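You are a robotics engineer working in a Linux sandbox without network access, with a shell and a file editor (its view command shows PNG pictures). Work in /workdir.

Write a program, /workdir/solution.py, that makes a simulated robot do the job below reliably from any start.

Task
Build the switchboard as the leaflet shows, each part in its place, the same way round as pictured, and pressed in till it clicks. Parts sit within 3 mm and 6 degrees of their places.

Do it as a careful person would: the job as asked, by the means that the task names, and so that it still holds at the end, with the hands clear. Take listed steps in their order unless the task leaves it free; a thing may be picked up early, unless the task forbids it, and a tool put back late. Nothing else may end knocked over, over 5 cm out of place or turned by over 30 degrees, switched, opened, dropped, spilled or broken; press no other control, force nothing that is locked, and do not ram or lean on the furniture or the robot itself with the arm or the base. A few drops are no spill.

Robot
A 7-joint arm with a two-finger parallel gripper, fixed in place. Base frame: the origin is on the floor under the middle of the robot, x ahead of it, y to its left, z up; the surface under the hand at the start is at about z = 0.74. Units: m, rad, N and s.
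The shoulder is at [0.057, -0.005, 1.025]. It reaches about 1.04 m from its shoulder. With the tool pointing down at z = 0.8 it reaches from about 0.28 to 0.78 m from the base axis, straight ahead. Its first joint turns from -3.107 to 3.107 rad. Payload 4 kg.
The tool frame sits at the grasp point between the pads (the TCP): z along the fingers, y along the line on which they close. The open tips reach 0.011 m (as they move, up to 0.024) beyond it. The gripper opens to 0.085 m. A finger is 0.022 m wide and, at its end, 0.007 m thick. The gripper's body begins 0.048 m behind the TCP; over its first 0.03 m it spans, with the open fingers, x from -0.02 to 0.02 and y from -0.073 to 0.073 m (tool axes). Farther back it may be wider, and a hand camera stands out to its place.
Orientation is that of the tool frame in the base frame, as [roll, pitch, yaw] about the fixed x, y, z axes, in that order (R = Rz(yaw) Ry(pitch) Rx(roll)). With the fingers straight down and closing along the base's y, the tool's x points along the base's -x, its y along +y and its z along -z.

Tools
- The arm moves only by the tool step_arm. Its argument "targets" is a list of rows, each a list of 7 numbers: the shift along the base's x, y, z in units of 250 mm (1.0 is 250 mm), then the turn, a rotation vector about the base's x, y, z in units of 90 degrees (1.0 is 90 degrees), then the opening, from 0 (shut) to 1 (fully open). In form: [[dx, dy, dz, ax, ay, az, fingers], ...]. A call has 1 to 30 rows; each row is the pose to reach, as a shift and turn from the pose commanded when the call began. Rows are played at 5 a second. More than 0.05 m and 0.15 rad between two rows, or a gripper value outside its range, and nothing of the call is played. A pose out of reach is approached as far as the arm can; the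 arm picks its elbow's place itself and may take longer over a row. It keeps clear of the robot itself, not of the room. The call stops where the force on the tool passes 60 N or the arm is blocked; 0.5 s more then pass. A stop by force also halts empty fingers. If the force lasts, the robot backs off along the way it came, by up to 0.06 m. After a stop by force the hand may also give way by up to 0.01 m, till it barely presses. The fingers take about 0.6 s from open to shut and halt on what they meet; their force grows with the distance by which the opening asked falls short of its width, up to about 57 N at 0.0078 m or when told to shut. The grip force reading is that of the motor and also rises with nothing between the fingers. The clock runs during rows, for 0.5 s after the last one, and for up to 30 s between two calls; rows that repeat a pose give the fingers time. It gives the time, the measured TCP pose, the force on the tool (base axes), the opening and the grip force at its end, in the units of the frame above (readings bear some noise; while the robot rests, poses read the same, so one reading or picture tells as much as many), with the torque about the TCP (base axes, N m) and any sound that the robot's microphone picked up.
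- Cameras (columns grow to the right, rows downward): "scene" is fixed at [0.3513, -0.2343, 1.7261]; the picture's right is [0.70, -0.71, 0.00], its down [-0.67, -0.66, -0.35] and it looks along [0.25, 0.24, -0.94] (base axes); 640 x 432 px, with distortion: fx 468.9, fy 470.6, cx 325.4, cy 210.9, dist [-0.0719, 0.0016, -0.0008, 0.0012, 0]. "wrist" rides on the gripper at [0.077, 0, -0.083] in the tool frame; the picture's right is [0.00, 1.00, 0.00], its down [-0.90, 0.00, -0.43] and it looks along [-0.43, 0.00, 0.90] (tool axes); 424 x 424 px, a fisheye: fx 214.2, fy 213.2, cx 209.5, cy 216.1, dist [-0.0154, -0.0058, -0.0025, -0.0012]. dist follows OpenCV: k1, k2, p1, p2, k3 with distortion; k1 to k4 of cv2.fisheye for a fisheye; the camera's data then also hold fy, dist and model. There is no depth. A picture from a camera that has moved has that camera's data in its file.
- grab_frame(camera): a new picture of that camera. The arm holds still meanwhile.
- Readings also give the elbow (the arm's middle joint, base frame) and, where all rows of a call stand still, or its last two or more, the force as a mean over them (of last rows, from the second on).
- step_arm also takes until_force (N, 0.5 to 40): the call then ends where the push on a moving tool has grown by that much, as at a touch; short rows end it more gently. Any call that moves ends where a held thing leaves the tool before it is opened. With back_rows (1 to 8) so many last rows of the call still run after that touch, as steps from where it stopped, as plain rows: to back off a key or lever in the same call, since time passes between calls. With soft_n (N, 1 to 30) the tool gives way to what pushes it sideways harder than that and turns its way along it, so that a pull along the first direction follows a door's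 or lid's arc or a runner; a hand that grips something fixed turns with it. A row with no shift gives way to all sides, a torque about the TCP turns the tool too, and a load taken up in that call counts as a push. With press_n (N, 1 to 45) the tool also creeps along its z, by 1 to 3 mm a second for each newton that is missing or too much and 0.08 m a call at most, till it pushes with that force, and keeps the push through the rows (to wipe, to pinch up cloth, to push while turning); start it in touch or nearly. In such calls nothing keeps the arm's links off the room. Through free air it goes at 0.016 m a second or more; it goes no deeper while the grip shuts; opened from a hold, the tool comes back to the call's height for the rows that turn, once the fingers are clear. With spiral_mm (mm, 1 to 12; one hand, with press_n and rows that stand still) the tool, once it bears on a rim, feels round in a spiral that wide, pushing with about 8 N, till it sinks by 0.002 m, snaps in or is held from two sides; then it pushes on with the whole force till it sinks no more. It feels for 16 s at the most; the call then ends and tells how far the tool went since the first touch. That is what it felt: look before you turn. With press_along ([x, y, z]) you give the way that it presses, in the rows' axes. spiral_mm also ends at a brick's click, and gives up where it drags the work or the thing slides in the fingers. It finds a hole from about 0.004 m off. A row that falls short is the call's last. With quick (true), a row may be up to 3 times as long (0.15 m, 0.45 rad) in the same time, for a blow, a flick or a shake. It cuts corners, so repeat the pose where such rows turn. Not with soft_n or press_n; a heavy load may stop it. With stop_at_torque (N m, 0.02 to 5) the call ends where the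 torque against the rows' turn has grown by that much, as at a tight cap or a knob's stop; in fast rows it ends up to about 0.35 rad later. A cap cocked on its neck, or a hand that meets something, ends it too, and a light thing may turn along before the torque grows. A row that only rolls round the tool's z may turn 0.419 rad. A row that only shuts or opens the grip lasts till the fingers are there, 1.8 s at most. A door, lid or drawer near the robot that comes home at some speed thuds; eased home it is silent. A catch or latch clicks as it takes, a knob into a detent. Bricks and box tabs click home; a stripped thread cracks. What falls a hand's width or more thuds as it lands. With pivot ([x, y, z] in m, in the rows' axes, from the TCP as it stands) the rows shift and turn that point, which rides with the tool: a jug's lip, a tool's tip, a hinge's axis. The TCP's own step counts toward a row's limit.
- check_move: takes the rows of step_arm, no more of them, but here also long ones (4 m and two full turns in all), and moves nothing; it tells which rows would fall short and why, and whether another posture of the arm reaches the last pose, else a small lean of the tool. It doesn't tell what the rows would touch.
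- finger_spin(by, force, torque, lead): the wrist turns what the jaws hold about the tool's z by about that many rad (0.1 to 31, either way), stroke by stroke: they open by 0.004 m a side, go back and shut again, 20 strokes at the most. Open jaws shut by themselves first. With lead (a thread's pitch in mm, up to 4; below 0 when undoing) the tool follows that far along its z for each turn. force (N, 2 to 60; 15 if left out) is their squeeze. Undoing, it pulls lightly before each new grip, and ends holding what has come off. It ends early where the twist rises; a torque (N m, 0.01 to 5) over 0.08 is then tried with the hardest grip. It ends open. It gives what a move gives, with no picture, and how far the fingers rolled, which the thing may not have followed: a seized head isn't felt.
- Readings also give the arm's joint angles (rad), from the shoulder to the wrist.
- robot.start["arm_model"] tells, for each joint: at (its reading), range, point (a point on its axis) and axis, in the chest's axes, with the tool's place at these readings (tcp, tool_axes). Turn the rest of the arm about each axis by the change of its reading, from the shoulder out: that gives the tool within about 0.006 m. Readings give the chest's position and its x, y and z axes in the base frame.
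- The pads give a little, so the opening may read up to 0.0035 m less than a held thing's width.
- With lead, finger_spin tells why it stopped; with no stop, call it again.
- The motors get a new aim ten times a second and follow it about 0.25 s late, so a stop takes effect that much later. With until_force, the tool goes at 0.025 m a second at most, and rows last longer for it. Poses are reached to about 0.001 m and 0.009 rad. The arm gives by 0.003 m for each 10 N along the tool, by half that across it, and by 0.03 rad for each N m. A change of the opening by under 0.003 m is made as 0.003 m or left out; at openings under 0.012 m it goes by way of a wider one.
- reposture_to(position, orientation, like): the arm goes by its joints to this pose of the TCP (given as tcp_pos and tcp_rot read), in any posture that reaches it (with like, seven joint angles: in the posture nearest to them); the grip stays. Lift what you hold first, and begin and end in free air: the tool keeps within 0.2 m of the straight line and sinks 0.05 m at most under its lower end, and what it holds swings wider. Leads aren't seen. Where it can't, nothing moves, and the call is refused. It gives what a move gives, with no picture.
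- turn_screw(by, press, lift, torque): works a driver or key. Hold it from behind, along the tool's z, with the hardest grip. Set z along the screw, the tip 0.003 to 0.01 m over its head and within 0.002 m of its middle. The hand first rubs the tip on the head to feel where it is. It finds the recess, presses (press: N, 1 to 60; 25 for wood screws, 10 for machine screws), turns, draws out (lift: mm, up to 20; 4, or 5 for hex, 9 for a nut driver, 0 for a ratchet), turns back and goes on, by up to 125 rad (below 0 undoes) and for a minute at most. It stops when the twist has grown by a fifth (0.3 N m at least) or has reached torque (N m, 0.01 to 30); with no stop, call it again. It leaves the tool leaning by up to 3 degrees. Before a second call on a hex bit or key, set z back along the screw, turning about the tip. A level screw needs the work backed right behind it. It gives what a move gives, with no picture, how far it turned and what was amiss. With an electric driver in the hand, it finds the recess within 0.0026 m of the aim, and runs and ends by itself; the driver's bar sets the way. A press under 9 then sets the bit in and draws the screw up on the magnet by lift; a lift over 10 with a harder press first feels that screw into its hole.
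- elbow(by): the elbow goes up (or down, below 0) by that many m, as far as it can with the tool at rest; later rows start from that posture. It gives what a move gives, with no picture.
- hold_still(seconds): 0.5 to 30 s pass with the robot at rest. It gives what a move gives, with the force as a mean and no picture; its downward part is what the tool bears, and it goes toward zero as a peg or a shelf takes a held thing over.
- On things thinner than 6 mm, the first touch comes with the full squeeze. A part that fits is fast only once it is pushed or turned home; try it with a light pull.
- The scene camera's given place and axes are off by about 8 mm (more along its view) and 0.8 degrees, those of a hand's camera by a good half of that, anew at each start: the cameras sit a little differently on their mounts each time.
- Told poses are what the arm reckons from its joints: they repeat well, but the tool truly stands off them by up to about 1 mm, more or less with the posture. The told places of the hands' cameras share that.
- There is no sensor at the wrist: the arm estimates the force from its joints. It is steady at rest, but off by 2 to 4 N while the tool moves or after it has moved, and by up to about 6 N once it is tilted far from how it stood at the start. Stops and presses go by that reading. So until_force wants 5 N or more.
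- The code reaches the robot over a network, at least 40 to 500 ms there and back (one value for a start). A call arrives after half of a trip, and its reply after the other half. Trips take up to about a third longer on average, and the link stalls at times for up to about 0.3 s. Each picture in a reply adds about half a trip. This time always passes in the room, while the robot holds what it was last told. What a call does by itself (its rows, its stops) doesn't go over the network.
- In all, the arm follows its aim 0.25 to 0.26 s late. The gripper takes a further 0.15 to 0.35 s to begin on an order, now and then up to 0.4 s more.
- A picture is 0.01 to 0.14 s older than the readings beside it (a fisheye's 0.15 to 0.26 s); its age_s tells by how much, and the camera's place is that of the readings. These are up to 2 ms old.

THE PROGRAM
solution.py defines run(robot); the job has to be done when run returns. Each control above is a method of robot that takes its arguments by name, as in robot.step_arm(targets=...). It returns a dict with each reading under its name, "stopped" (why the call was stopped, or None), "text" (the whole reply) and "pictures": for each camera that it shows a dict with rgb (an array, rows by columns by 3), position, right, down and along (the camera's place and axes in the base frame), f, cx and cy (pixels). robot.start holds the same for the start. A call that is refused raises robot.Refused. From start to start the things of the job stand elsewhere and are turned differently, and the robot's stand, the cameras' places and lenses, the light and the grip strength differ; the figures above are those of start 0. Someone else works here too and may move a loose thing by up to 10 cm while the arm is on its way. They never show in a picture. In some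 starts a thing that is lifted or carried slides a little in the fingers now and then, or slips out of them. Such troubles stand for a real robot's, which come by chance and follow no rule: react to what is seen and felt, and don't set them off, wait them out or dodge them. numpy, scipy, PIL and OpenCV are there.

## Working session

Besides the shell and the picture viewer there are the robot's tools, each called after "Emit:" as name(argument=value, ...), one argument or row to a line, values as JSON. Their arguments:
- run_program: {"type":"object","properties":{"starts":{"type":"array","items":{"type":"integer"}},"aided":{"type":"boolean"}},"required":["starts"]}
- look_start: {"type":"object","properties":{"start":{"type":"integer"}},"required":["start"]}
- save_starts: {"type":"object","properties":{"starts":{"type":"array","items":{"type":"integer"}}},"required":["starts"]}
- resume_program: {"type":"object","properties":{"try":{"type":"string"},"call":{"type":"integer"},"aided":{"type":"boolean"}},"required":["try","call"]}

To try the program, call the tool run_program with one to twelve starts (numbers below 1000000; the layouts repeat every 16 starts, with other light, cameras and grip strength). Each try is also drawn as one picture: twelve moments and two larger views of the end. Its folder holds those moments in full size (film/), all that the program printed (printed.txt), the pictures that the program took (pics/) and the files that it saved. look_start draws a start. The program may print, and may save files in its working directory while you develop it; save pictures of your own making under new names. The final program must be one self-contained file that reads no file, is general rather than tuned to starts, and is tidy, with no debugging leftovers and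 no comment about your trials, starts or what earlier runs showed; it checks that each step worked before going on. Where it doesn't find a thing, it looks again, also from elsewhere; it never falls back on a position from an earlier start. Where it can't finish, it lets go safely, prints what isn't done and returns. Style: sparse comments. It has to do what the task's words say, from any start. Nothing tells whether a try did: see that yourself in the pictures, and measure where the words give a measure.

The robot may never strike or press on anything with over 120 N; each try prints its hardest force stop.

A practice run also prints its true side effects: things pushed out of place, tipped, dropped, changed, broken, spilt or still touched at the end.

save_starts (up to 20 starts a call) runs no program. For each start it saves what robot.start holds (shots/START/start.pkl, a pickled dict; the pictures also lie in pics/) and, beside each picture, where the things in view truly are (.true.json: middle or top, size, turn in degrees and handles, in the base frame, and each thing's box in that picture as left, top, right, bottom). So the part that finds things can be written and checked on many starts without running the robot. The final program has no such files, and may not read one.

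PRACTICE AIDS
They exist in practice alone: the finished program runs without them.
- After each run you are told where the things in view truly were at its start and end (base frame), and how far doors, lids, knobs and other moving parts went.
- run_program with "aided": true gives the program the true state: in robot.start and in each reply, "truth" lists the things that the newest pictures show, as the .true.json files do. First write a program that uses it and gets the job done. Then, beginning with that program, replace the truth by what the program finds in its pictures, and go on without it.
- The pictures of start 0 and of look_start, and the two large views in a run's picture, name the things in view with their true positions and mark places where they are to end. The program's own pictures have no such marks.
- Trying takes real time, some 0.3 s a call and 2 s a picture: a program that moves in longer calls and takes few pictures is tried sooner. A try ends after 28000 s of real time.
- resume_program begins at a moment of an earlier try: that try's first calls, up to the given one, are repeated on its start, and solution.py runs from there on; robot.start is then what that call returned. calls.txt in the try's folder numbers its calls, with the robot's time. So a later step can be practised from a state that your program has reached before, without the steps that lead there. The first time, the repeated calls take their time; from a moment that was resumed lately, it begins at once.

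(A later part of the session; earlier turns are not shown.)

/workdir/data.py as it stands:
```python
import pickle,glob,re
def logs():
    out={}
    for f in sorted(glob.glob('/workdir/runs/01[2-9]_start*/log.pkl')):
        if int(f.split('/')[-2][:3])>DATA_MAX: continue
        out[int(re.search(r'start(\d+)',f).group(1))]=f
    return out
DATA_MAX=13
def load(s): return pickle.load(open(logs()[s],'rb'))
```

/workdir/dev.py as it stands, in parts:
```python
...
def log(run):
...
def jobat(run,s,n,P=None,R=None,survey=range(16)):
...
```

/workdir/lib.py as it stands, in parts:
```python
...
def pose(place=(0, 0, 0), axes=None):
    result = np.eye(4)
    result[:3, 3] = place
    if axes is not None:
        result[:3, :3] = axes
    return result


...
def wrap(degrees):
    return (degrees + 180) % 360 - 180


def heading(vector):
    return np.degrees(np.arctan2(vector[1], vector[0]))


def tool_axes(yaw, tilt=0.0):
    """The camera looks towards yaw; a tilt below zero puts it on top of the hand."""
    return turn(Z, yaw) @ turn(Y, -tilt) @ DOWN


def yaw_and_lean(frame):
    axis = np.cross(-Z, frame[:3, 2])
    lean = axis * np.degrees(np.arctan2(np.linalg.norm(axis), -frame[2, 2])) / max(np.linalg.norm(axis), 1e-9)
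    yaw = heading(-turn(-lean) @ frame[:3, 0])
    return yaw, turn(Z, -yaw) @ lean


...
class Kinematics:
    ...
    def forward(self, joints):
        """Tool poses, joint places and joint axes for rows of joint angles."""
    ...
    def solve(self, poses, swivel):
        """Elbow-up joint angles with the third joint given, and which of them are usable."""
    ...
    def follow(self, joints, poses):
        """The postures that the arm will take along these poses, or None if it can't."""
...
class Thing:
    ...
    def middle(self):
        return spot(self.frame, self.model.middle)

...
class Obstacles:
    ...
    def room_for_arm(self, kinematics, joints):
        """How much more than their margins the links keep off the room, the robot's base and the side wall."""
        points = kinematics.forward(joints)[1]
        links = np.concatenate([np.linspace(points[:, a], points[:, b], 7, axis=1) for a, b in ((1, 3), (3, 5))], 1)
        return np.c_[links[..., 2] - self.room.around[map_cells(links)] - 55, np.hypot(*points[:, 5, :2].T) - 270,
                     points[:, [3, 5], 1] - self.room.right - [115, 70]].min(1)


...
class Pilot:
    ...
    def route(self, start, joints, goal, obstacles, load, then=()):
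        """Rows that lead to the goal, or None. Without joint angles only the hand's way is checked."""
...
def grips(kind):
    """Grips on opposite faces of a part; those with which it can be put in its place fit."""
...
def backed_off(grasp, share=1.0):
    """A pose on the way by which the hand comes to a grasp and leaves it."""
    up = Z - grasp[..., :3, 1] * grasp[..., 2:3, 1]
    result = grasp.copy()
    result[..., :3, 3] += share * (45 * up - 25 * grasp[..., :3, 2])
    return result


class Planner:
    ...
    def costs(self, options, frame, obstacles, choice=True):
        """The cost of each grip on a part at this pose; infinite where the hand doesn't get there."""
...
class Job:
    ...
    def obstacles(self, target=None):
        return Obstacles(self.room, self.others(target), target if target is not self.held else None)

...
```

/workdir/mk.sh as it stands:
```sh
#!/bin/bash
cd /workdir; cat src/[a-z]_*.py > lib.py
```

```bash
cd /workdir; cat src/i_job.py
```

```text
# ---------------------------------------------------------------- the job

# The leaflet's steps in their order, with each part's place in the frame of the box.
STEPS = [('frame', (0, 0, 37)),
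         *[('switch', (column, ROW, 25)) for column in COLUMNS],
         ('dimmer', (WIDE_COLUMN, ROW, 25)),
         ('bell push', (COLUMNS[2], -ROW, 25)), ('fuse', (COLUMNS[1], -ROW, 25)), ('lamp', (COLUMNS[0], -ROW, 25)),
         ('socket', (WIDE_COLUMN, -ROW, 25)), ('switch', (COLUMNS[3], -ROW, 25)),
         ('cover', (0, 0, 45)),
         ('knob', (WIDE_COLUMN, ROW, 57))]
# Heights over its place: where a part is looked at, where it first meets the board, and where it is well entered.
DESCENTS = {'frame': (30, 8, 4), 'cover': (35, 15, 10.5), 'knob': (30, 10, 5.5)}
MODULE_DESCENT = 47, 20, 9.5
HOME = pose((450, 30, 1020), tool_axes(180))


class Lost(Trouble):
    """A part is not where it was last seen."""


def lies_in(thing, seat):
    """Whether a part has entered its place the right way round."""
    seat = nearest_pose(thing.kind, seat, thing.frame)
    shift = thing.frame[:3, 3] - seat[:3, 3]
    return np.hypot(*shift[:2]) < 4 and shift[2] < DESCENTS.get(thing.kind, MODULE_DESCENT)[2] and gap(thing.frame, seat)[1] < 12


class Job:
    def __init__(self, robot):
        self.robot, self.arm = robot, Arm(robot)
        self.pilot = Pilot(self.arm)
        self.planner = Planner(self.pilot)
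        self.mount = Mount(robot.start['pictures']['wrist'], self.arm.tcp)
        self.room = None
        self.board, self.loose, self.missed = [], [], []
        self.held = self.in_hand = None
        self.surveys = self.done = self.presses = self.dead_ends = 0

    def others(self, thing=None):
        return [other for other in self.board + self.loose if other is not thing]

    def neighbours(self, thing):
        distances = {other: np.linalg.norm(other.middle - thing.middle) for other in self.others(thing)}
        return [other for other in sorted(distances, key=distances.get) if distances[other] < 150]

    def misses(self, thing, radius):
        """How often a part was sought in vain around there."""
        return sum(np.linalg.norm(thing.middle - place) < radius for place in self.missed)

    def obstacles(self, target=None):
        return Obstacles(self.room, self.others(target), target if target is not self.held else None)

    def seat(self):
        return self.board[0].frame @ pose(STEPS[self.done][1])

    def look(self):
        reply = self.robot.grab_frame(camera='wrist')
        self.arm.listen(reply)
        return View(reply['pictures']['wrist'], self.arm.width, self.mount)

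    def tour(self, stations, height=TALLEST + 12):
        """Pictures from those of the camera's places, yaws and tilts that the arm gets to."""
        views, obstacles = [], self.obstacles()
        for place, yaw, tilt in stations:
            axes = tool_axes(yaw, tilt)
            goal = pose(place - axes @ self.mount.told[:3, 3], axes)
            lowest = apply(goal, np.vstack(hand_points(round(FULL_OPENING))))[:, 2].min()
            with suppress(Trouble):
                self.pilot.travel(shifted(goal, Z * max(TABLE + height - lowest, 0)), obstacles)
                if self.arm.opening < FULL_OPENING:
                    self.arm.fingers(FULL_OPENING)
                views.append(self.look())
        return views

    def view_table(self):
        """Two rows of pictures along the table, each time from other places."""
        change = (0, 1, -1)[self.surveys % 3]
        self.surveys += 1
        ys = np.linspace(self.room.right + 150, 400 + 30 * change, 5)
        places = [(min(730, np.sqrt(800 ** 2 - y * y)) - 30 * abs(change), y) for y in ys]
        places += [(480 + 40 * change, y) for y in np.linspace(ys[-1], ys[0], 4)]
        return self.tour([(np.array([x, y, TABLE + 310 - 20 * abs(change)]), 180 + heading((700, y)) + 30 * change, -10)
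                          for x, y in places])

    def view_box(self):
        rim = spot(self.pilot.box, [0, 0, 45])
        return self.tour([(rim - 220 * tool_axes(yaw, tilt) @ turn(Y, -37) @ Z, yaw, tilt)
                          for yaw, tilt in ((90, 20), (130, -25), (180, -20), (230, 10), (280, -20), (310, 20))])

    def view_spot(self, place):
        outwards, tilt = heading(place), -np.interp(np.hypot(*place[:2]), (500, 900), (10, 40))
        return self.tour([(np.r_[place[:2], TABLE] + turn(Z, outwards) @ [x, y, 240], 180 + outwards, tilt)
                          for x, y in ((-80, -80), (-20, 0), (-80, 80))], 100)

    def prepare(self):
        """Maps the room, and finds the box, the camera's true place and the parts."""
        self.arm.reposture(HOME, self.arm.kinematics.solve(HOME[None], 0.0)[0][0])
        views = [self.look()]
        self.room = Room(views)
        for _ in range(3):
            views = views[:1] + self.view_table()
            self.room = Room(views)
            boxes = discover(['box'], views, [], self.room, np.zeros_like(self.room.heights), self.room.open)
            if boxes:
                break
        else:
            raise Trouble('the box was not found')
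        box = Thing('box', pose((*boxes[0].frame[:2, 3], TABLE), turn(Z, heading(boxes[0].frame[:, 0]))))
        self.pilot.box = box.frame
        close = self.view_box()
        views += close
        self.mount.calibrate(box, close + views[:1])
        for view in views:
            view.mount(self.mount)
        face_gland(box, views)
        self.pilot.box, self.board, self.room = box.frame, [box], Room(views)
        self.take_stock(views)

    def take_stock(self, views):
        """Finds the parts that are not yet built in, and measures what else is on the table."""
        def lacking(kind):
            return sum(thing.kind == kind for thing in self.loose) < wanted.count(kind)

        def doubt(thing):
            return 0.1 * (thing.match < 0.6) * self.misses(thing, 25) - thing.match

        room, wanted = self.room, [kind for kind, _ in STEPS[self.done:]]
        hints = self.loose + [Thing(wanted[0], shifted(self.seat(), Z * height)) for height in (1, 7)]
        self.loose = []
        for kind in filter(lacking, PLATES):
            self.loose += discover([kind], views, self.others(), room, surface(self.board) + 8, room.open, hints)[:1]
        floor = surface(self.others())
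        area = (room.low | (floor > 0)) & (GROUND[..., 1] < 520)
        for _ in range(2):
            kinds = list(filter(lacking, SMALL))
            for thing in sorted(discover(kinds, views, self.others(), room, floor, area, hints), key=doubt) if kinds else ():
                if lacking(thing.kind):
                    come_to_rest(thing)
                    self.loose.append(thing)
        room.measure(views, self.others())

    def search(self):
        """Looks everywhere anew, and closely where a part went missing."""
        views = [view for place in self.missed[:1] + self.missed[1:][-1:] for view in self.view_spot(place)]
        views += self.view_table() + self.view_box()
        if len(views) > 5:
            self.take_stock(views)

    def locate(self, thing):
        """Takes a close look at a loose part and corrects its pose; tells whether it was seen."""
        view, seen = self.look(), Thing(thing.kind, thing.frame, thing.lead)
        view.explain(self.others(thing))
        if not refit(seen, view, self.neighbours(thing)) or max(seen.match, thing.match) < 0.52:
            return False
        thing.frame, thing.lead, thing.match = seen.frame, seen.lead, max(seen.match, thing.match)
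        return True

    def reach(self, thing, grip):
        """Brings the fingers to a part; False if a closer look calls for another plan."""
        arm = self.arm
        if abs(arm.opening - grip.opening) > 1:
            arm.fingers(grip.opening)
        planned = thing.frame @ grip.tool
        try:
            self.pilot.travel(backed_off(planned), self.obstacles(thing), then=[planned])
        except NoWay:
            self.planner.failed.append(planned)
            self.dead_ends += 1
            if self.dead_ends % 4:
                return False
            raise
        # A part that was missed here and then found here again is only hard to see from this side.
        if not self.locate(thing) and not (thing.match > 0.65 and self.misses(thing, 6)):
            self.missed.append(thing.middle)
            raise Lost(f'the {thing.kind} is no longer there')
        grasp = thing.frame @ grip.tool
        distance, angle = gap(grasp, planned)
        if distance > 12 or angle > 15:
            return False
        if distance > 2 and np.isinf(self.planner.costs([grip], thing.frame, self.obstacles(thing))[0]):
            return False
        arm.play([backed_off(grasp, share) for share in (0.9, 0.6)])
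        if grip.width and arm.feel(grasp) and gap(grasp, arm.tcp)[0] > 3:
            self.planner.failed.append(grasp)
            self.withdraw()
            raise Lost(f'something is in the way to the {thing.kind}')
        return True

    def withdraw(self):
        self.arm.play([backed_off(self.arm.aim, share) for share in (0.3, 0.6, 1)])

    def pick(self, thing, grip):
        """Grips a part and lifts it; False if a closer look calls for another plan."""
        arm = self.arm
        if not self.reach(thing, grip):
            return False
        frame, grasp = thing.frame, thing.frame @ grip.tool
        try:
            self.locate(thing)
            distance, angle = gap(thing.frame @ grip.tool, grasp)
            if distance > 7 or angle > 12:
                return False
            thing.frame = frame
            arm.fingers(0)
            if not (0.6 * grip.width if grip.skew else grip.width - 4.5) < arm.width < grip.width + 3:
                arm.fingers(grip.opening)
                self.planner.failed.append(grasp)
                raise Lost(f'the grip on the {thing.kind} failed')
            self.in_hand = inverse(arm.tcp) @ thing.frame
            self.in_hand[1, 3] = inverse(grip.tool)[1, 3]
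            self.held, arm.holding = thing, True
            return True
        finally:
            self.withdraw()

    def carry(self, goal, then):
        load = apply(self.in_hand, self.held.model.points[::3])
        self.pilot.travel(goal, self.obstacles(self.held), load, [then])

    def lay(self, rest, opening, leeway=12):
        """Puts the held part down at a resting pose, unless it touches too early by more than the leeway."""
        arm, goal = self.arm, rest @ inverse(self.in_hand)
        self.carry(backed_off(goal), goal)
        arm.play([backed_off(goal, 0.6)])
        if arm.feel(shifted(goal, -Z)) and arm.tcp[2, 3] > goal[2, 3] + leeway:
            self.room.avoid(spot(rest, self.held.model.middle))
            self.withdraw()
            raise Trouble('the part touched something too early')
        thing = self.let_go(opening)
        if abs(thing.frame[2, 2] - rest[2, 2]) > 0.5:
            thing.lead = 0.0
        thing.frame = rest
        self.withdraw()

    def let_go(self, opening):
        thing, self.held = self.held, None
        self.arm.fingers(opening)
        return thing

    def drag(self, thing, grip, goal):
        """Slides a part over the table under the shut fingers."""
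        arm, shift = self.arm, goal[:3, 3] - thing.frame[:3, 3]
        if not self.reach(thing, grip):
            return
        try:
            arm.feel(shifted(thing.frame @ grip.tool, -2 * Z), 5)
            arm.push(8, line(arm.aim, shifted(arm.aim, shift), 6))
            self.planner.failed.append(thing.frame @ grip.tool)
            thing.frame = shifted(thing.frame, shift)
        finally:
            self.withdraw()

    def aim(self, seat):
        """From a picture of the held part: its pose in its place, and the tool's pose that puts it there."""
        arm, thing, view = self.arm, self.held, self.look()
        thing.frame = arm.tcp @ self.in_hand
        view.explain(self.others(thing))
        if not refit_held(thing, view, arm.tcp):
            raise Trouble(f'the {thing.kind} does not sit well in the fingers')
        self.in_hand = inverse(arm.tcp) @ thing.frame
        seat = nearest_pose(thing.kind, seat, thing.frame)
        return seat, seat @ inverse(self.in_hand)

    def insert(self, seat, grip):
        """Lowers the held part into its place and lets it go."""
        arm, kind = self.arm, self.held.kind
        hover, entry, entered = DESCENTS.get(kind, MODULE_DESCENT)
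        goal = seat @ inverse(self.in_hand)
        for attempt in range(5):
            self.carry(shifted(goal, Z * hover), goal)
            seen, goal = self.aim(seat)
            distance, angle = gap(shifted(goal, Z * hover), arm.tcp)
            if abs(goal[:3, 1] @ seat[:3, 0]) > 0.5 and kind != 'knob' or goal[2, 2] > -0.9:
                break
            if distance > 10 or angle > 8:
                continue
            arm.play([shifted(goal, Z * height) for height in (hover - 5, (hover + entry) / 2, entry + 5, entry + 5)])
            if arm.feel(goal) and arm.tcp[2, 3] > goal[2, 3] + entered / 2:
                arm.push(18 + 3 * attempt, **{'spiral_mm': 4} if attempt > 1 and kind != 'cover' else {'soft_n': 1})
            height = arm.tcp[2, 3] - goal[2, 3]
            arm.ease()
            if height <= entered or arm.clicks:
                self.let_go(min(grip.opening, grip.width + 6.5)).frame = seen
                arm.play([shifted(arm.aim, Z * height) for height in (12, 30)])
                return
            arm.play([shifted(arm.aim, Z * height) for height in (5, 25)])
            if kind == 'dimmer' and attempt > 0:
                # Its cap is square but its body is not.
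                self.in_hand, self.held.lead = self.in_hand @ pose(axes=turn(Z, 90)), 0.04
                break
        raise Trouble(f'the {kind} does not go in')

    def press(self, thing):
        """Presses on the middle of a part, ever harder; tells whether it has clicked and gone down."""
        arm = self.arm
        top = 33.6 if thing.kind in ('switch', 'bell push') else thing.model.high[2]
        yaw = heading(thing.frame[:, 0]) if thing.kind != 'knob' else yaw_and_lean(arm.aim)[0]
        yaw += 180 * (abs(wrap(yaw_and_lean(arm.aim)[0] - yaw)) > 90)
        goal = pose(spot(thing.frame, [0, 0, top + tip(0)]), tool_axes(yaw))
        arm.fingers(0)
        self.pilot.travel(shifted(goal, Z * 30), self.obstacles(), then=[goal])
        try:
            arm.play([shifted(goal, Z * 16)])
            arm.feel(shifted(goal, -Z))
            for force in 17, 21, 25, 29, 33, 37, 41, 45, None:
                if force:
                    arm.push(force, [arm.aim] * 8, soft_n=1)
                else:
                    arm.send([shifted(arm.aim, -Z * depth) for depth in (2, 4, 6, 6)])
                if arm.clicks and arm.tcp[2, 3] < goal[2, 3] + 2.5:
                    return True
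            return False
        finally:
            arm.ease()
            arm.play([shifted(goal, Z * height) for height in (10, 40)])

    def fasten(self):
        """Presses the board home again if a catch was heard to let go."""
        plate = [thing for thing in self.board if thing.kind in PLATES][-1]
        for thing in plate, *self.board[:0:-1], plate:
            if self.arm.catches < self.done:
                print(f'a catch let go: pressing the {thing.kind} again')
                self.arm.clicks = 0
                with suppress(Trouble):
                    self.press(thing)
        if self.arm.catches < self.done:
            print('a catch may still be open')
        self.arm.catches = self.done

    def choose(self, kind, seat):
        """The part to move next and the plan for it; this may be a part that is in the way."""
        parts = sorted((thing for thing in self.loose if thing.kind == kind),
                       key=lambda thing: (thing.match < 0.55, thing.top < TABLE + 46, np.hypot(*thing.middle[:2])))
        if not parts:
            raise Lost(f'no {kind} was found')
        for thing in parts:
            if plan := self.planner.plan(thing, seat, self.obstacles(thing)):
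                return thing, *plan
        for other in self.neighbours(parts[0]):
            if other in self.loose and other.kind in SMALL and (plan := self.planner.fetch(other, self.obstacles(other))):
                return other, *plan
        self.missed.append(parts[0].middle)
        raise Lost(f'the {kind} is out of reach')

    def advance(self, kind, seat):
        """Makes one move towards having a part of this kind in its place; tells whether it is there."""
        thing = next((thing for thing in self.loose if thing.kind == kind and lies_in(thing, seat)), None)
        if self.presses > 2 or not (thing or self.arm.clicks):
            self.presses = self.arm.clicks = 0
            thing, grip, goal, final = self.choose(kind, seat)
            if not grip.width:
                self.drag(thing, grip, goal)
                return False
            if not self.pick(thing, grip):
                return False
            if not final:
                self.lay(goal, grip.opening)
                return False
            self.insert(goal, grip)
        placed = Thing(kind, nearest_pose(kind, seat, thing.frame) if thing else seat)
        self.presses += 1
        if not self.press(placed):
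            raise Lost(f'the {kind} did not click')
        self.loose = [other for other in self.loose if other is not thing and not overlaps(other, placed)]
        self.board.append(placed)
        return True

    def put_down(self):
        """Frees the hand of what it holds, on a clear spot of the table."""
        if self.held is not None and self.arm.holding:
            axes = (self.arm.tcp @ self.in_hand)[:3, :3]
            for rest in self.planner.resting_poses(self.held.kind, [axes], self.obstacles(self.held)):
                try:
                    return self.lay(rest, min(self.arm.width + 12, FULL_OPENING), 30)
                except Trouble as trouble:
                    print('could not put it down there:', trouble)
                    if not self.arm.holding:
                        break
        with suppress(Trouble):
            if self.arm.holding:
                self.arm.feel(shifted(self.arm.aim, Z * (TABLE + 30 - self.arm.aim[2, 3])))
        if self.held is not None:
            self.missed.append(self.arm.tcp[:3, 3])
            self.let_go(self.arm.width + 7)

    def build(self):
        for kind, _ in STEPS:
            self.presses = self.arm.clicks = 0
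            self.missed.clear()
            for _ in range(30):
                try:
                    if self.advance(kind, self.seat()):
                        break
                except (Trouble, ValueError) as trouble:
                    print('trying again:', trouble)
                    self.put_down()
                    self.search()
            else:
                raise Trouble(f'the {kind} could not be built in')
            print(f'{kind}: clicked in')
            self.done += 1
            self.fasten()


def run(robot):
    job = Job(robot)
    try:
        job.prepare()
        job.build()
    except Trouble as trouble:
        print('stopped:', trouble)
    if job.done < len(STEPS):
        print('not done:', ', '.join(kind for kind, _ in STEPS[job.done:]))
    if job.board:
        with suppress(Trouble):
            job.pilot.travel(HOME, job.obstacles())
```

View /workdir/runs/040_start85/pics/519_scene.png

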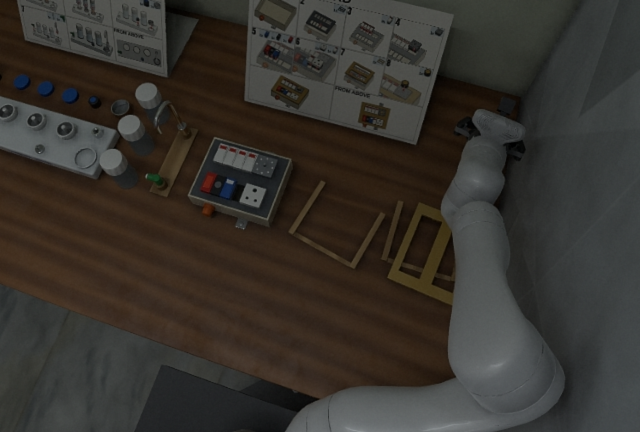

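```bash
cd /workdir; ls runs/039_start85 | head; awk '$1>930 && $1<1010' runs/039_start85/trace.txt | cut -c1-260; sed -n 455,470p runs/039_start85/calls.txt | cut -c1-600; cat t_rt.py
```

```text
calls.txt
film
film.png
log.pkl
pics
printed.txt
solution.py
trace.txt
 931.1 insert  [538.8,156.1,765.9 y-90 l0,0] <grip y w44.3 o58.3 c0.0>
 935.1  travel  [538.7,155.4,856.0 y90 l-0,0]    -> None tcp [538.3,154.9,855.3 y90 l-0,0] F [-1.0, 0.0, 0.0] w 44.5 clicks 0 q [0.7, 0.7, 0.6, 1.6, -0.5, 1.0, -1.5]  (0.1s)
 935.1   refit_held <socket [538.3, 155.5, 828.3] up[0.01, 0.0, 1.0] yaw -90 m 0.95>  [538.3,154.9,855.3 y90 l-0,0] -> True <socket [538.1, 155.4, 828.9] up[0.0, -0.0, 1.0] yaw -90 m 0.61> pic 81 TRUE d [0.9, -1.4, -0.9] yaw -90.0 tilt 0 lead 0.15 (0.1s)
 935.1  aim  [538.8,156.1,765.9 y-90 l0,0] -> [538.8,156.1,765.9 y-90 l0,0] [539.0,155.4,808.4 y90 l-0,0] hand <socket [538.1, 155.4, 828.9] up[0.0, -0.0, 1.0] yaw -90 m 0.61> tcp [538.3,154.9,855.3 y90 l-0,0] (0.2s)
 939.1  feel  [539.0,155.4,808.4 y90 l-0,0] -> False tcp [538.7,155.7,809.5 y90 l0,0] F [0.0, 2.0, 2.0] w 44.5 clicks 0 q [0.7, 0.8, 0.6, 1.6, -0.5, 0.9, -1.4]  (0.0s)
 941.4  fingers  50.8 -> None tcp [538.7,155.3,809.4 y90 l0,0] F [0.0, -1.0, 0.0] w 51.2 clicks 0 q [0.7, 0.8, 0.6, 1.6, -0.5, 0.9, -1.4]  (0.0s)
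 942.7 press  <socket [538.8, 156.1, 782.0] up[0.0, 0.0, 1.0] yaw -90 m 0.00>
 944.4  fingers  0 -> None tcp [539.4,155.5,839.4 y90 l0,0] F [-2.0, -1.0, -0.0] w 0.0 clicks 0 q [0.7, 0.7, 0.6, 1.6, -0.5, 1.0, -1.5]  (0.0s)
 946.2  travel  [538.7,156.1,852.4 y90 l0,0]  -> None tcp [538.4,156.2,852.3 y90 l0,0] F [-0.0, -1.0, -1.0] w 0.0 clicks 0 q [0.7, 0.7, 0.6, 1.6, -0.5, 1.0, -1.5]  (0.0s)
 949.1  feel  [538.7,156.1,821.4 y90 l0,0] -> True tcp [538.3,156.0,822.3 y90 l0,-0] F [-1.0, -0.0, 2.0] w 0.0 clicks 0 q [0.7, 0.8, 0.6, 1.6, -0.5, 0.9, -1.4] stopped in row 1: the force on the tool changed by as much a (0.0s)
 951.5  push  17  -> None tcp [538.2,156.0,822.0 y90 l-0,-0] F [-1.0, -0.0, 17.0] w 0.0 clicks 0 q [0.7, 0.8, 0.6, 1.6, -0.5, 0.9, -1.4]  (0.0s)
 953.9  push  21  -> None tcp [538.2,156.2,821.9 y90 l-0,-0] F [-0.0, -2.0, 22.0] w 0.0 clicks 0 q [0.7, 0.8, 0.6, 1.6, -0.5, 0.9, -1.4]  (0.0s)
 956.2  push  25  -> None tcp [538.1,156.2,821.9 y90 l-0,-0] F [-0.0, -2.0, 25.0] w 0.0 clicks 0 q [0.7, 0.8, 0.6, 1.6, -0.5, 0.9, -1.4]  (0.0s)
 958.6   ## heard: snap
 958.6  push  29  -> None tcp [537.9,156.4,821.0 y90 l-1,-0] F [-0.0, -2.0, 28.0] w 0.0 clicks 1 q [0.7, 0.8, 0.6, 1.6, -0.5, 0.9, -1.4]  (0.0s)
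 961.1 fasten 
 961.1 choose  switch [538.8,189.8,765.9 y-90 l0,0] -> <switch [818.6, -283.1, 750.6] up[1.0, 0.0, 0.07] yaw 171 m 0.85> <grip y w44.3 o51.3 c3.2> [372.0,195.4,749.3 y90 l10,0] False  (1.8s)
 961.1 pick  <switch [818.6, -283.1, 750.6] up[1.0, 0.0, 0.07] yaw 171 m 0.85> <grip y w44.3 o51.3 c3.2>
 964.6  fingers  51.3 -> None tcp [532.7,155.1,862.2 y90 l0,0] F [1.0, -1.0, -1.0] w 51.6 clicks 0 q [0.7, 0.7, 0.7, 1.6, -0.5, 1.0, -1.5]  (0.0s)
 969.0   rise_to  470 -26.0 1010   -> None tcp [469.8,-26.4,1009.9 y90 l0,-0] F [1.0, -1.0, -0.0] w 51.6 clicks 0 q [0.5, 0.3, 0.8, 1.7, -0.3, 1.2, -1.2]  (0.0s)
 974.4   reposture  [470.0,-26.0,1010.0 y-172 l0,0]  -> None tcp [469.9,-26.3,1010.4 y-172 l-0,-0] F [-1.0, -2.0, 1.0] w 51.6 clicks 0 q [0.3, 0.3, 0.5, 1.7, -0.1, 1.2, 0.3]  (0.0s)
 980.5   ## the upper arm leant on something, up to 47 N
 980.5   ## hardest press of base, trunk or arm so far: 45 N
 980.5   ## stopped stopped in row 20: the arm was blocked (upper arm on something outside); the commanded pose is now the measured one
 980.5  travel !! Trouble stopped in row 20: the arm was blocked (upper arm on something outside); the commanded pose is now the measured one
 980.5 pick !! Trouble stopped in row 20: the arm was blocked (upper arm on something outside); the commanded pose is now the measured one
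 980.5 put_down 
 980.5 search 
 985.8    ## hardest press of base, trunk or arm so far: 45 N
 985.8   rise_to  470 -26.0 1010   -> None tcp [469.7,-26.6,1010.3 y172 l0,0] F [0.0, -2.0, -0.0] w 51.6 clicks 0 q [0.4, 0.3, 0.7, 1.7, -0.2, 1.2, 0.1]  (0.5s)
 988.8    ## hardest press of base, trunk or arm so far: 45 N
 988.8   reposture  [470.0,-26.0,1010.0 y144 l0,0]  -> None tcp [469.7,-26.1,1009.6 y144 l0,-0] F [-1.0, -1.0, -2.0] w 51.6 clicks 0 q [-0.1, 0.3, 0.0, 1.6, -0.0, 1.2, -0.6]  (0.0s)
 991.7   ## hardest press of base, trunk or arm so far: 45 N
 991.7  travel  [658.1,-161.6,934.5 y134 l-0,10]  -> None tcp [658.2,-161.9,934.4 y133 l0,10] F [0.0, -1.0, -0.0] w 51.6 clicks 0 q [-0.2, 0.7, 0.1, 1.2, 0.0, 1.1, -0.6]  (0.8s)
 993.4   ## hardest press of base, trunk or arm so far: 45 N
 993.4  fingers  85.0 -> None tcp [658.2,-161.9,934.6 y134 l0,10] F [0.0, -1.0, -0.0] w 84.4 clicks 0 q [-0.2, 0.7, 0.1, 1.2, 0.0, 1.1, -0.6]  (0.0s)
 996.2   ## hardest press of base, trunk or arm so far: 45 N
 996.2  travel  [650.2,-26.7,934.5 y145 l0,10]  -> None tcp [649.7,-26.5,934.6 y145 l0,10] F [1.0, -1.0, -1.0] w 84.4 clicks 0 q [0.1, 0.6, 0.1, 1.3, 0.1, 1.0, -0.6]  (0.0s)
 998.9   ## hardest press of base, trunk or arm so far: 45 N
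 998.9  travel  [644.0,106.4,934.5 y157 l0,10]  -> None tcp [644.1,106.4,934.6 y157 l-0,10] F [-0.0, -0.0, -1.0] w 84.4 clicks 0 q [0.3, 0.7, 0.0, 1.3, 0.1, 1.0, -0.7]  (0.0s)
1001.6   ## hardest press of base, trunk or arm so far: 45 N
1001.6  travel  [640.3,239.1,934.5 y168 l0,10]  -> None tcp [640.4,239.3,934.0 y168 l0,10] F [-2.0, -1.0, 0.0] w 84.4 clicks 0 q [0.4, 0.7, -0.0, 1.1, 0.1, 1.1, -0.7]  (0.0s)
1004.3   ## hardest press of base, trunk or arm so far: 45 N
1004.3  travel  [618.3,372.5,934.5 y178 l0,10]  -> None tcp [618.4,372.7,935.3 y178 l-0,10] F [-0.0, -2.0, -0.0] w 84.4 clicks 0 q [0.6, 0.9, -0.1, 0.9, 0.2, 1.2, -0.7]  (0.0s)
1007.5   ## hardest press of base, trunk or arm so far: 45 N
1007.5  travel  [379.0,372.5,934.5 y178 l0,10]  -> None tcp [379.0,372.2,934.6 y178 l-0,10] F [-1.0, 0.0, 1.0] w 84.4 clicks 0 q [0.9, 0.5, -0.1, 1.6, 0.2, 0.9, -1.1]  (0.0s)
455 947.4 s step_arm
456 949.1 s step_arm
457 951.5 s step_arm
458 953.9 s step_arm
459 956.2 s step_arm
460 958.6 s step_arm
461 959.7 s step_arm
462 961.1 s step_arm
463 964.6 s step_arm
464 969.0 s step_arm
465 974.4 s reposture_to
466 980.5 s step_arm
467 985.8 s step_arm
468 988.8 s reposture_to
469 991.7 s step_arm
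470 993.4 s step_arm
from dev import *
P,R=log('039_start85'); n=max(i for i in P if P[i]['t']<961)
job=jobat('039_start85',5,n,P,R); print(job.room.right)
sw=[t for t in job.loose if t.kind=='switch' and t.middle[0]>800][0]
job.board+=[t for t in job.loose if abs(t.middle[0]-575)<60 and t.middle[1]>100]; job.loose=[t for t in job.loose if t not in job.board]; job.done=10
thing,grip,goal,final=job.choose('switch',job.seat()); planned=thing.frame@grip.tool; print(grip.opening,grip.cost,row(planned),yaw_and_lean(planned))
job.arm.opening=grip.opening; K=job.arm.kinematics; ob=job.obstacles(thing); goal=backed_off(planned)
hub=pose((470,-26,1010),tool_axes(-172))
for s in 0,0.5,-0.5,1:
    j,u=K.solve(hub[None],s); rows=job.pilot.route(hub,j[0],goal,ob,np.zeros((0,3)),[planned]); print(s,rows is not None)
    if rows:
        Q=K.follow(j[0],rows+[planned]); pts=K.forward(Q)[1]; sl=ob.room_for_arm(K,Q)
        for r,q,p,k in zip(rows+[planned],Q,pts,sl): print(r[:3,3],np.round(yaw_and_lean(r)[0]),yaw_and_lean(r)[1].round(),q,p[3].round(),k.round())
        break
```

```bash
cd /workdir; ./mk.sh; cat > t_rt2.py <<'E'
from dev import *
P,R=log('039_start85'); n=max(i for i in P if P[i]['t']<961)
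job=jobat('039_start85',5,n,P,R); print(job.room.right)
sw=[t for t in job.loose if t.kind=='switch' and t.middle[0]>800][0]
job.board+=[t for t in job.loose if abs(t.middle[0]-575)<60 and t.middle[1]>100]; job.loose=[t for t in job.loose if t not in job.board]; job.done=10
K=job.arm.kinematics; ob=job.obstacles(sw); opts=grips('switch'); c=job.planner.costs(opts,sw.frame,ob)
for g,k in sorted(zip(opts,c),key=lambda a:a[1])[:40]:
    if not np.isfinite(k): break
    planned=sw.frame@g.tool; goal=backed_off(planned); y,l=yaw_and_lean(goal)
    hy=np.clip((y-heading(goal[:2,3]))%360,50,310)+heading((470,-26))
    print(f'{k:.1f} c{g.cost:.2f} o{g.opening} yaw {y:.0f} lean {l.round()} hub {hy:.0f}', goal[:3,3].round())
    if abs(g.cost-3.25)<0.1 and abs(wrap(hy+172))<3:
        job.arm.opening=g.opening
        hub=pose((470,-26,1010),tool_axes(hy))
        for s in 0,0.5,-0.5,1:
            j,u=K.solve(hub[None],s); rows=job.pilot.route(hub,j[0],goal,ob,np.zeros((0,3)),[planned]); print('   ',s,rows is not None)
            if rows:
                Q=K.follow(j[0],rows+[planned]); pts=K.forward(Q)[1]; sl=ob.room_for_arm(K,Q)
                for r,q,p,kk in zip(rows+[planned],Q,pts,sl): print('      ',r[:3,3].round(),np.round(yaw_and_lean(r)[0]),yaw_and_lean(r)[1].round(),q,p[3].round(),kk.round())
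                break
E
python t_rt2.py; cat runs/040_start85/printed.txt | cut -c1-700 | tail -30
```

```text
-358.0
5.2 c3.25 o51.3 yaw 171 lean [ 0. 34.  0.] hub 187 [ 801. -280.  835.]
    0 True
       [ 500.  -49. 1010.] -174.0 [0. 3. 0.] [-0.11  0.31  0.02  1.6  -0.02  1.17  0.24] [ 189.  -20. 1425.] 216.0
       [ 530.  -72. 1010.] -176.0 [0. 6. 0.] [-0.15  0.35  0.03  1.55 -0.04  1.14  0.27] [ 203.  -27. 1420.] 213.0
       [ 560.  -95. 1010.] -177.0 [0. 9. 0.] [-0.19  0.39  0.04  1.49 -0.07  1.1   0.3 ] [ 218.  -36. 1413.] 190.0
       [ 590. -118. 1010.] -178.0 [ 0. 12.  0.] [-0.23  0.44  0.05  1.44 -0.09  1.06  0.33] [ 233.  -45. 1406.] 168.0
       [ 620. -142. 1010.] -180.0 [ 0. 16.  0.] [-0.26  0.48  0.05  1.37 -0.12  1.03  0.35] [ 248.  -56. 1397.] 146.0
       [ 650. -165. 1010.] 179.0 [ 0. 19.  0.] [-0.29  0.53  0.05  1.31 -0.15  0.99  0.37] [ 264.  -67. 1387.] 126.0
       [ 681. -188. 1010.] 177.0 [ 0. 22.  0.] [-0.32  0.59  0.05  1.24 -0.17  0.96  0.38] [ 279.  -79. 1375.] 106.0
       [ 711. -211. 1010.] 176.0 [ 0. 25.  0.] [-0.35  0.64  0.05  1.16 -0.19  0.93  0.39] [ 295.  -91. 1362.] 87.0
       [ 741. -234. 1010.] 174.0 [ 0. 28.  0.] [-0.37  0.7   0.05  1.08 -0.21  0.91  0.39] [ 311. -103. 1347.] 68.0
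       [ 771. -257. 1010.] 173.0 [ 0. 31.  0.] [-0.39  0.76  0.05  0.98 -0.23  0.88  0.39] [ 327. -115. 1329.] 51.0
       [ 801. -280. 1010.] 171.0 [ 0. 34.  0.] [-0.4   0.83  0.05  0.88 -0.25  0.87  0.38] [ 344. -127. 1308.] 34.0
       [ 801. -280. 1010.] 171.0 [ 0. 34.  0.] [-0.4   0.83  0.05  0.88 -0.25  0.87  0.38] [ 344. -127. 1308.] 34.0
       [ 801. -280.  975.] 171.0 [ 0. 34.  0.] [-0.41  0.85  0.04  0.95 -0.26  0.77  0.4 ] [ 348. -130. 1302.] 34.0
       [ 801. -280.  940.] 171.0 [ 0. 34.  0.] [-0.41  0.88  0.02  1.01 -0.27  0.69  0.43] [ 354. -135. 1294.] 34.0
       [ 801. -280.  905.] 171.0 [ 0. 34.  0.] [-0.42  0.91  0.01  1.06 -0.28  0.61  0.45] [ 362. -140. 1283.] 34.0
       [ 801. -280.  870.] 171.0 [ 0. 34.  0.] [-0.43  0.95 -0.01  1.09 -0.28  0.53  0.48] [ 370. -147. 1269.] 34.0
       [ 801. -280.  835.] 171.0 [ 0. 34.  0.] [-0.44  1.   -0.03  1.12 -0.29  0.46  0.5 ] [ 378. -154. 1253.] 34.0
       [ 801. -280.  835.] 171.0 [ 0. 34.  0.] [-0.44  1.   -0.03  1.12 -0.29  0.46  0.5 ] [ 378. -154. 1253.] 34.0
       [ 815. -283.  769.] 171.0 [ 0. 34.  0.] [-0.44  1.13 -0.05  1.06 -0.3   0.39  0.52] [ 402. -165. 1206.] 32.0
5.6 c4.62 o51.3 yaw 171 lean [ 0. 29.  0.] hub 187 [ 801. -280.  835.]
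6.2 c5.25 o51.3 yaw 171 lean [ 0. 29.  0.] hub 187 [ 799. -280.  837.]
6.6 c2.62 o51.3 yaw 171 lean [ 0. 44.  0.] hub 187 [ 796. -280.  828.]
6.8 c3.25 o51.3 yaw -9 lean [ -0. -34.   0.] hub 47 [ 801. -280.  835.]
7.2 c3.25 o51.3 yaw 171 lean [ 0. 44.  0.] hub 188 [ 795. -279.  830.]
    0 False
    0.5 False
    -0.5 False
    1 True
       [ 500.  -49. 1010.] -174.0 [0. 4. 0.] [ 0.56  0.41  0.99  1.64 -0.39  1.23  0.61] [ 209.   85. 1409.] 211.0
       [ 529.  -72. 1010.] -175.0 [0. 8. 0.] [ 0.48  0.44  0.98  1.61 -0.46  1.18  0.66] [ 226.   78. 1404.] 212.0
       [ 559.  -95. 1010.] -177.0 [ 0. 12.  0.] [ 0.4   0.47  0.96  1.58 -0.53  1.14  0.71] [ 242.   69. 1398.] 189.0
       [ 588. -118. 1010.] -178.0 [ 0. 16.  0.] [ 0.33  0.5   0.93  1.54 -0.61  1.1   0.76] [ 258.   59. 1391.] 167.0
       [ 618. -141. 1010.] -180.0 [ 0. 20.  0.] [ 0.26  0.54  0.91  1.51 -0.69  1.05  0.8 ] [ 274.   48. 1384.] 147.0
       [ 647. -164. 1010.] 179.0 [ 0. 24.  0.] [ 0.19  0.57  0.88  1.47 -0.77  1.    0.83] [ 290.   36. 1376.] 127.0
       [ 677. -187. 1010.] 177.0 [ 0. 28.  0.] [ 0.12  0.61  0.85  1.42 -0.84  0.96  0.87] [ 305.   23. 1366.] 108.0
       [ 706. -210. 1010.] 176.0 [ 0. 32.  0.] [ 0.06  0.65  0.81  1.38 -0.92  0.91  0.9 ] [ 320.    9. 1356.] 90.0
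       [ 736. -233. 1010.] 174.0 [ 0. 36.  0.] [ 0.    0.7   0.78  1.33 -1.    0.86  0.93] [ 334.   -6. 1344.] 73.0
       [ 765. -256. 1010.] 173.0 [ 0. 40.  0.] [-0.05  0.75  0.75  1.27 -1.08  0.81  0.96] [ 348.  -21. 1331.] 57.0
       [ 795. -279. 1010.] 171.0 [ 0. 44.  0.] [-0.1   0.8   0.71  1.21 -1.15  0.75  0.99] [ 362.  -37. 1315.] 41.0
       [ 795. -279. 1010.] 171.0 [ 0. 44.  0.] [-0.1   0.8   0.71  1.21 -1.15  0.75  0.99] [ 362.  -37. 1315.] 41.0
       [ 795. -279.  974.] 171.0 [ 0. 44.  0.] [-0.11  0.83  0.66  1.26 -1.22  0.68  1.08] [ 370.  -42. 1307.] 41.0
       [ 795. -279.  938.] 171.0 [ 0. 44.  0.] [-0.14  0.86  0.61  1.3  -1.3   0.62  1.18] [ 378.  -50. 1297.] 41.0
       [ 795. -279.  902.] 171.0 [ 0. 44.  0.] [-0.16  0.9   0.55  1.33 -1.38  0.56  1.29] [ 386.  -60. 1284.] 41.0
       [ 795. -279.  866.] 171.0 [ 0. 44.  0.] [-0.19  0.94  0.48  1.36 -1.48  0.51  1.42] [ 395.  -71. 1270.] 41.0
       [ 795. -279.  830.] 171.0 [ 0. 44.  0.] [-0.22  0.99  0.42  1.37 -1.59  0.46  1.56] [ 404.  -83. 1253.] 41.0
       [ 795. -279.  830.] 171.0 [ 0. 44.  0.] [-0.22  0.99  0.42  1.37 -1.59  0.46  1.56] [ 404.  -83. 1253.] 41.0
       [ 812. -282.  767.] 171.0 [ 0. 44.  0.] [-0.25  1.12  0.37  1.29 -1.72  0.42  1.68] [ 427.  -99. 1205.] 39.0
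7.3 c2.62 o51.3 yaw -9 lean [ -0. -44.   0.] hub 47 [ 796. -280.  828.]
7.7 c4.62 o51.3 yaw -9 lean [ -0. -29.   0.] hub 47 [ 801. -280.  835.]
7.9 c4.62 o51.3 yaw 171 lean [ 0. 39.  0.] hub 188 [ 794. -279.  830.]
7.9 c3.25 o51.3 yaw -9 lean [ -0. -44.   0.] hub 47 [ 795. -279.  830.]
8.3 c5.25 o51.3 yaw -9 lean [ -0. -29.   0.] hub 47 [ 799. -280.  837.]
8.5 c5.25 o51.3 yaw 171 lean [ 0. 39.  0.] hub 188 [ 793. -279.  832.]
8.5 c4.62 o51.3 yaw -9 lean [  0. -39.   0.] hub 47 [ 794. -279.  830.]
9.1 c5.25 o51.3 yaw -9 lean [  0. -39.   0.] hub 47 [ 793. -279.  832.]
9.4 c3.25 o51.3 yaw 171 lean [ 0. 54.  0.] hub 188 [ 789. -279.  824.]
    0 False
    0.5 True
       [ 468.  -58. 1010.] -174.0 [0. 4. 0.] [ 0.25  0.25  0.52  1.72 -0.16  1.15  0.43] [ 166.   21. 1432.] 182.0
       [ 465.  -89. 1010.] -175.0 [-0.  7.  0.] [ 0.19  0.22  0.54  1.77 -0.19  1.08  0.51] [ 154.   12. 1435.] 166.0
       [ 462. -121. 1010.] -176.0 [ 0. 11.  0.] [ 0.11  0.2   0.56  1.81 -0.23  1.01  0.61] [ 145.    3. 1437.] 154.0
       [ 460. -152. 1010.] -177.0 [ 0. 14.  0.] [ 0.03  0.18  0.58  1.84 -0.29  0.96  0.73] [ 140.   -4. 1438.] 131.0
       [ 460. -152. 1010.] -177.0 [ 0. 14.  0.] [ 0.03  0.18  0.58  1.84 -0.29  0.96  0.73] [ 140.   -4. 1438.] 131.0
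       [ 497. -166. 1010.] -178.0 [ 0. 19.  0.] [-0.01  0.23  0.57  1.8  -0.39  0.9   0.8 ] [ 161.   -7. 1433.] 118.0
       [ 533. -180. 1010.] -179.0 [ 0. 23.  0.] [-0.05  0.29  0.55  1.77 -0.5   0.84  0.86] [ 182.  -13. 1428.] 106.0
       [ 570. -194. 1010.] 179.0 [ 0. 28.  0.] [-0.1   0.34  0.52  1.73 -0.61  0.78  0.92] [ 201.  -20. 1421.] 95.0
       [ 606. -208. 1010.] 178.0 [ 0. 32.  0.] [-0.14  0.39  0.49  1.69 -0.71  0.71  0.98] [ 220.  -29. 1413.] 85.0
       [ 643. -222. 1010.] 177.0 [ 0. 37.  0.] [-0.19  0.44  0.44  1.65 -0.82  0.65  1.04] [ 239.  -40. 1404.] 76.0
       [ 680. -237. 1010.] 175.0 [ 0. 41.  0.] [-0.24  0.5   0.38  1.6  -0.93  0.58  1.11] [ 257.  -53. 1393.] 68.0
       [ 716. -251. 1010.] 174.0 [ 0. 45.  0.] [-0.28  0.56  0.31  1.55 -1.05  0.5   1.19] [ 274.  -68. 1381.] 61.0
       [ 753. -265. 1010.] 173.0 [ 0. 50.  0.] [-0.33  0.62  0.24  1.49 -1.17  0.43  1.29] [ 290.  -85. 1367.] 54.0
       [ 789. -279. 1010.] 171.0 [ 0. 54.  0.] [-0.38  0.69  0.14  1.42 -1.3   0.34  1.41] [ 306. -105. 1350.] 47.0
       [ 789. -279. 1010.] 171.0 [ 0. 54.  0.] [-0.38  0.69  0.14  1.42 -1.3   0.34  1.41] [ 306. -105. 1350.] 47.0
       [ 789. -279.  973.] 171.0 [ 0. 54.  0.] [-0.47  0.74 -0.01  1.46 -1.48  0.25  1.67] [ 310. -132. 1337.] 48.0
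       [ 789. -279.  935.] 171.0 [ 0. 54.  0.] [-0.53  0.8  -0.12  1.49 -1.83  0.2   2.08] [ 316. -157. 1320.] 48.0
       [ 789. -279.  898.] 171.0 [ 0. 54.  0.] [-0.48  0.85 -0.02  1.51 -2.09  0.28  2.3 ] [ 339. -150. 1302.] 48.0
       [ 789. -279.  861.] 171.0 [ 0. 54.  0.] [-0.42  0.92  0.08  1.52 -2.23  0.37  2.4 ] [ 363. -141. 1281.] 48.0
       [ 789. -279.  824.] 171.0 [ 0. 54.  0.] [-0.38  0.99  0.14  1.52 -2.33  0.45  2.46] [ 384. -136. 1256.] 48.0
       [ 789. -279.  824.] 171.0 [ 0. 54.  0.] [-0.38  0.99  0.14  1.52 -2.33  0.45  2.46] [ 384. -136. 1256.] 48.0
       [ 809. -282.  764.] 171.0 [ 0. 54.  0.] [-0.36  1.13  0.17  1.42 -2.4   0.48  2.5 ] [ 415. -138. 1203.] 45.0
10.0 c5.25 o51.3 yaw 171 lean [ 0. 49.  0.] hub 188 [ 787. -278.  827.]
time_s: 980.5
tcp_pos: [0.7897, -0.2785, 0.8915]
tcp_rot: [3.105, -0.944, -0.121]
wrist_force: [-1.0, 1.1, -0.1]
torque: [-0.13, -0.11, -0.31]
grip_width: 0.0516
grasp_force: 0.1
joint angles: [-0.883, 1.033, -0.799, 1.494, -0.953, -0.265, 1.632]
elbow: [0.2821, -0.2821, 1.2441]
joints allow a turn about the tool's z of: [6.283, -5.934]
the upper arm leant on something, up to 47 N
chest position: [-0.0001, -0.0, 1.0248]
chest axes: [[1.0, 0.0, 0.0], [0.0, 1.0, 0.0], [0.0, 0.0, 1.0]]
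hardest press of base, trunk or arm so far: 45 N
stops so far: 1
stopped in row 20: the arm was blocked (upper arm on something outside); the commanded pose is now the measured one
```

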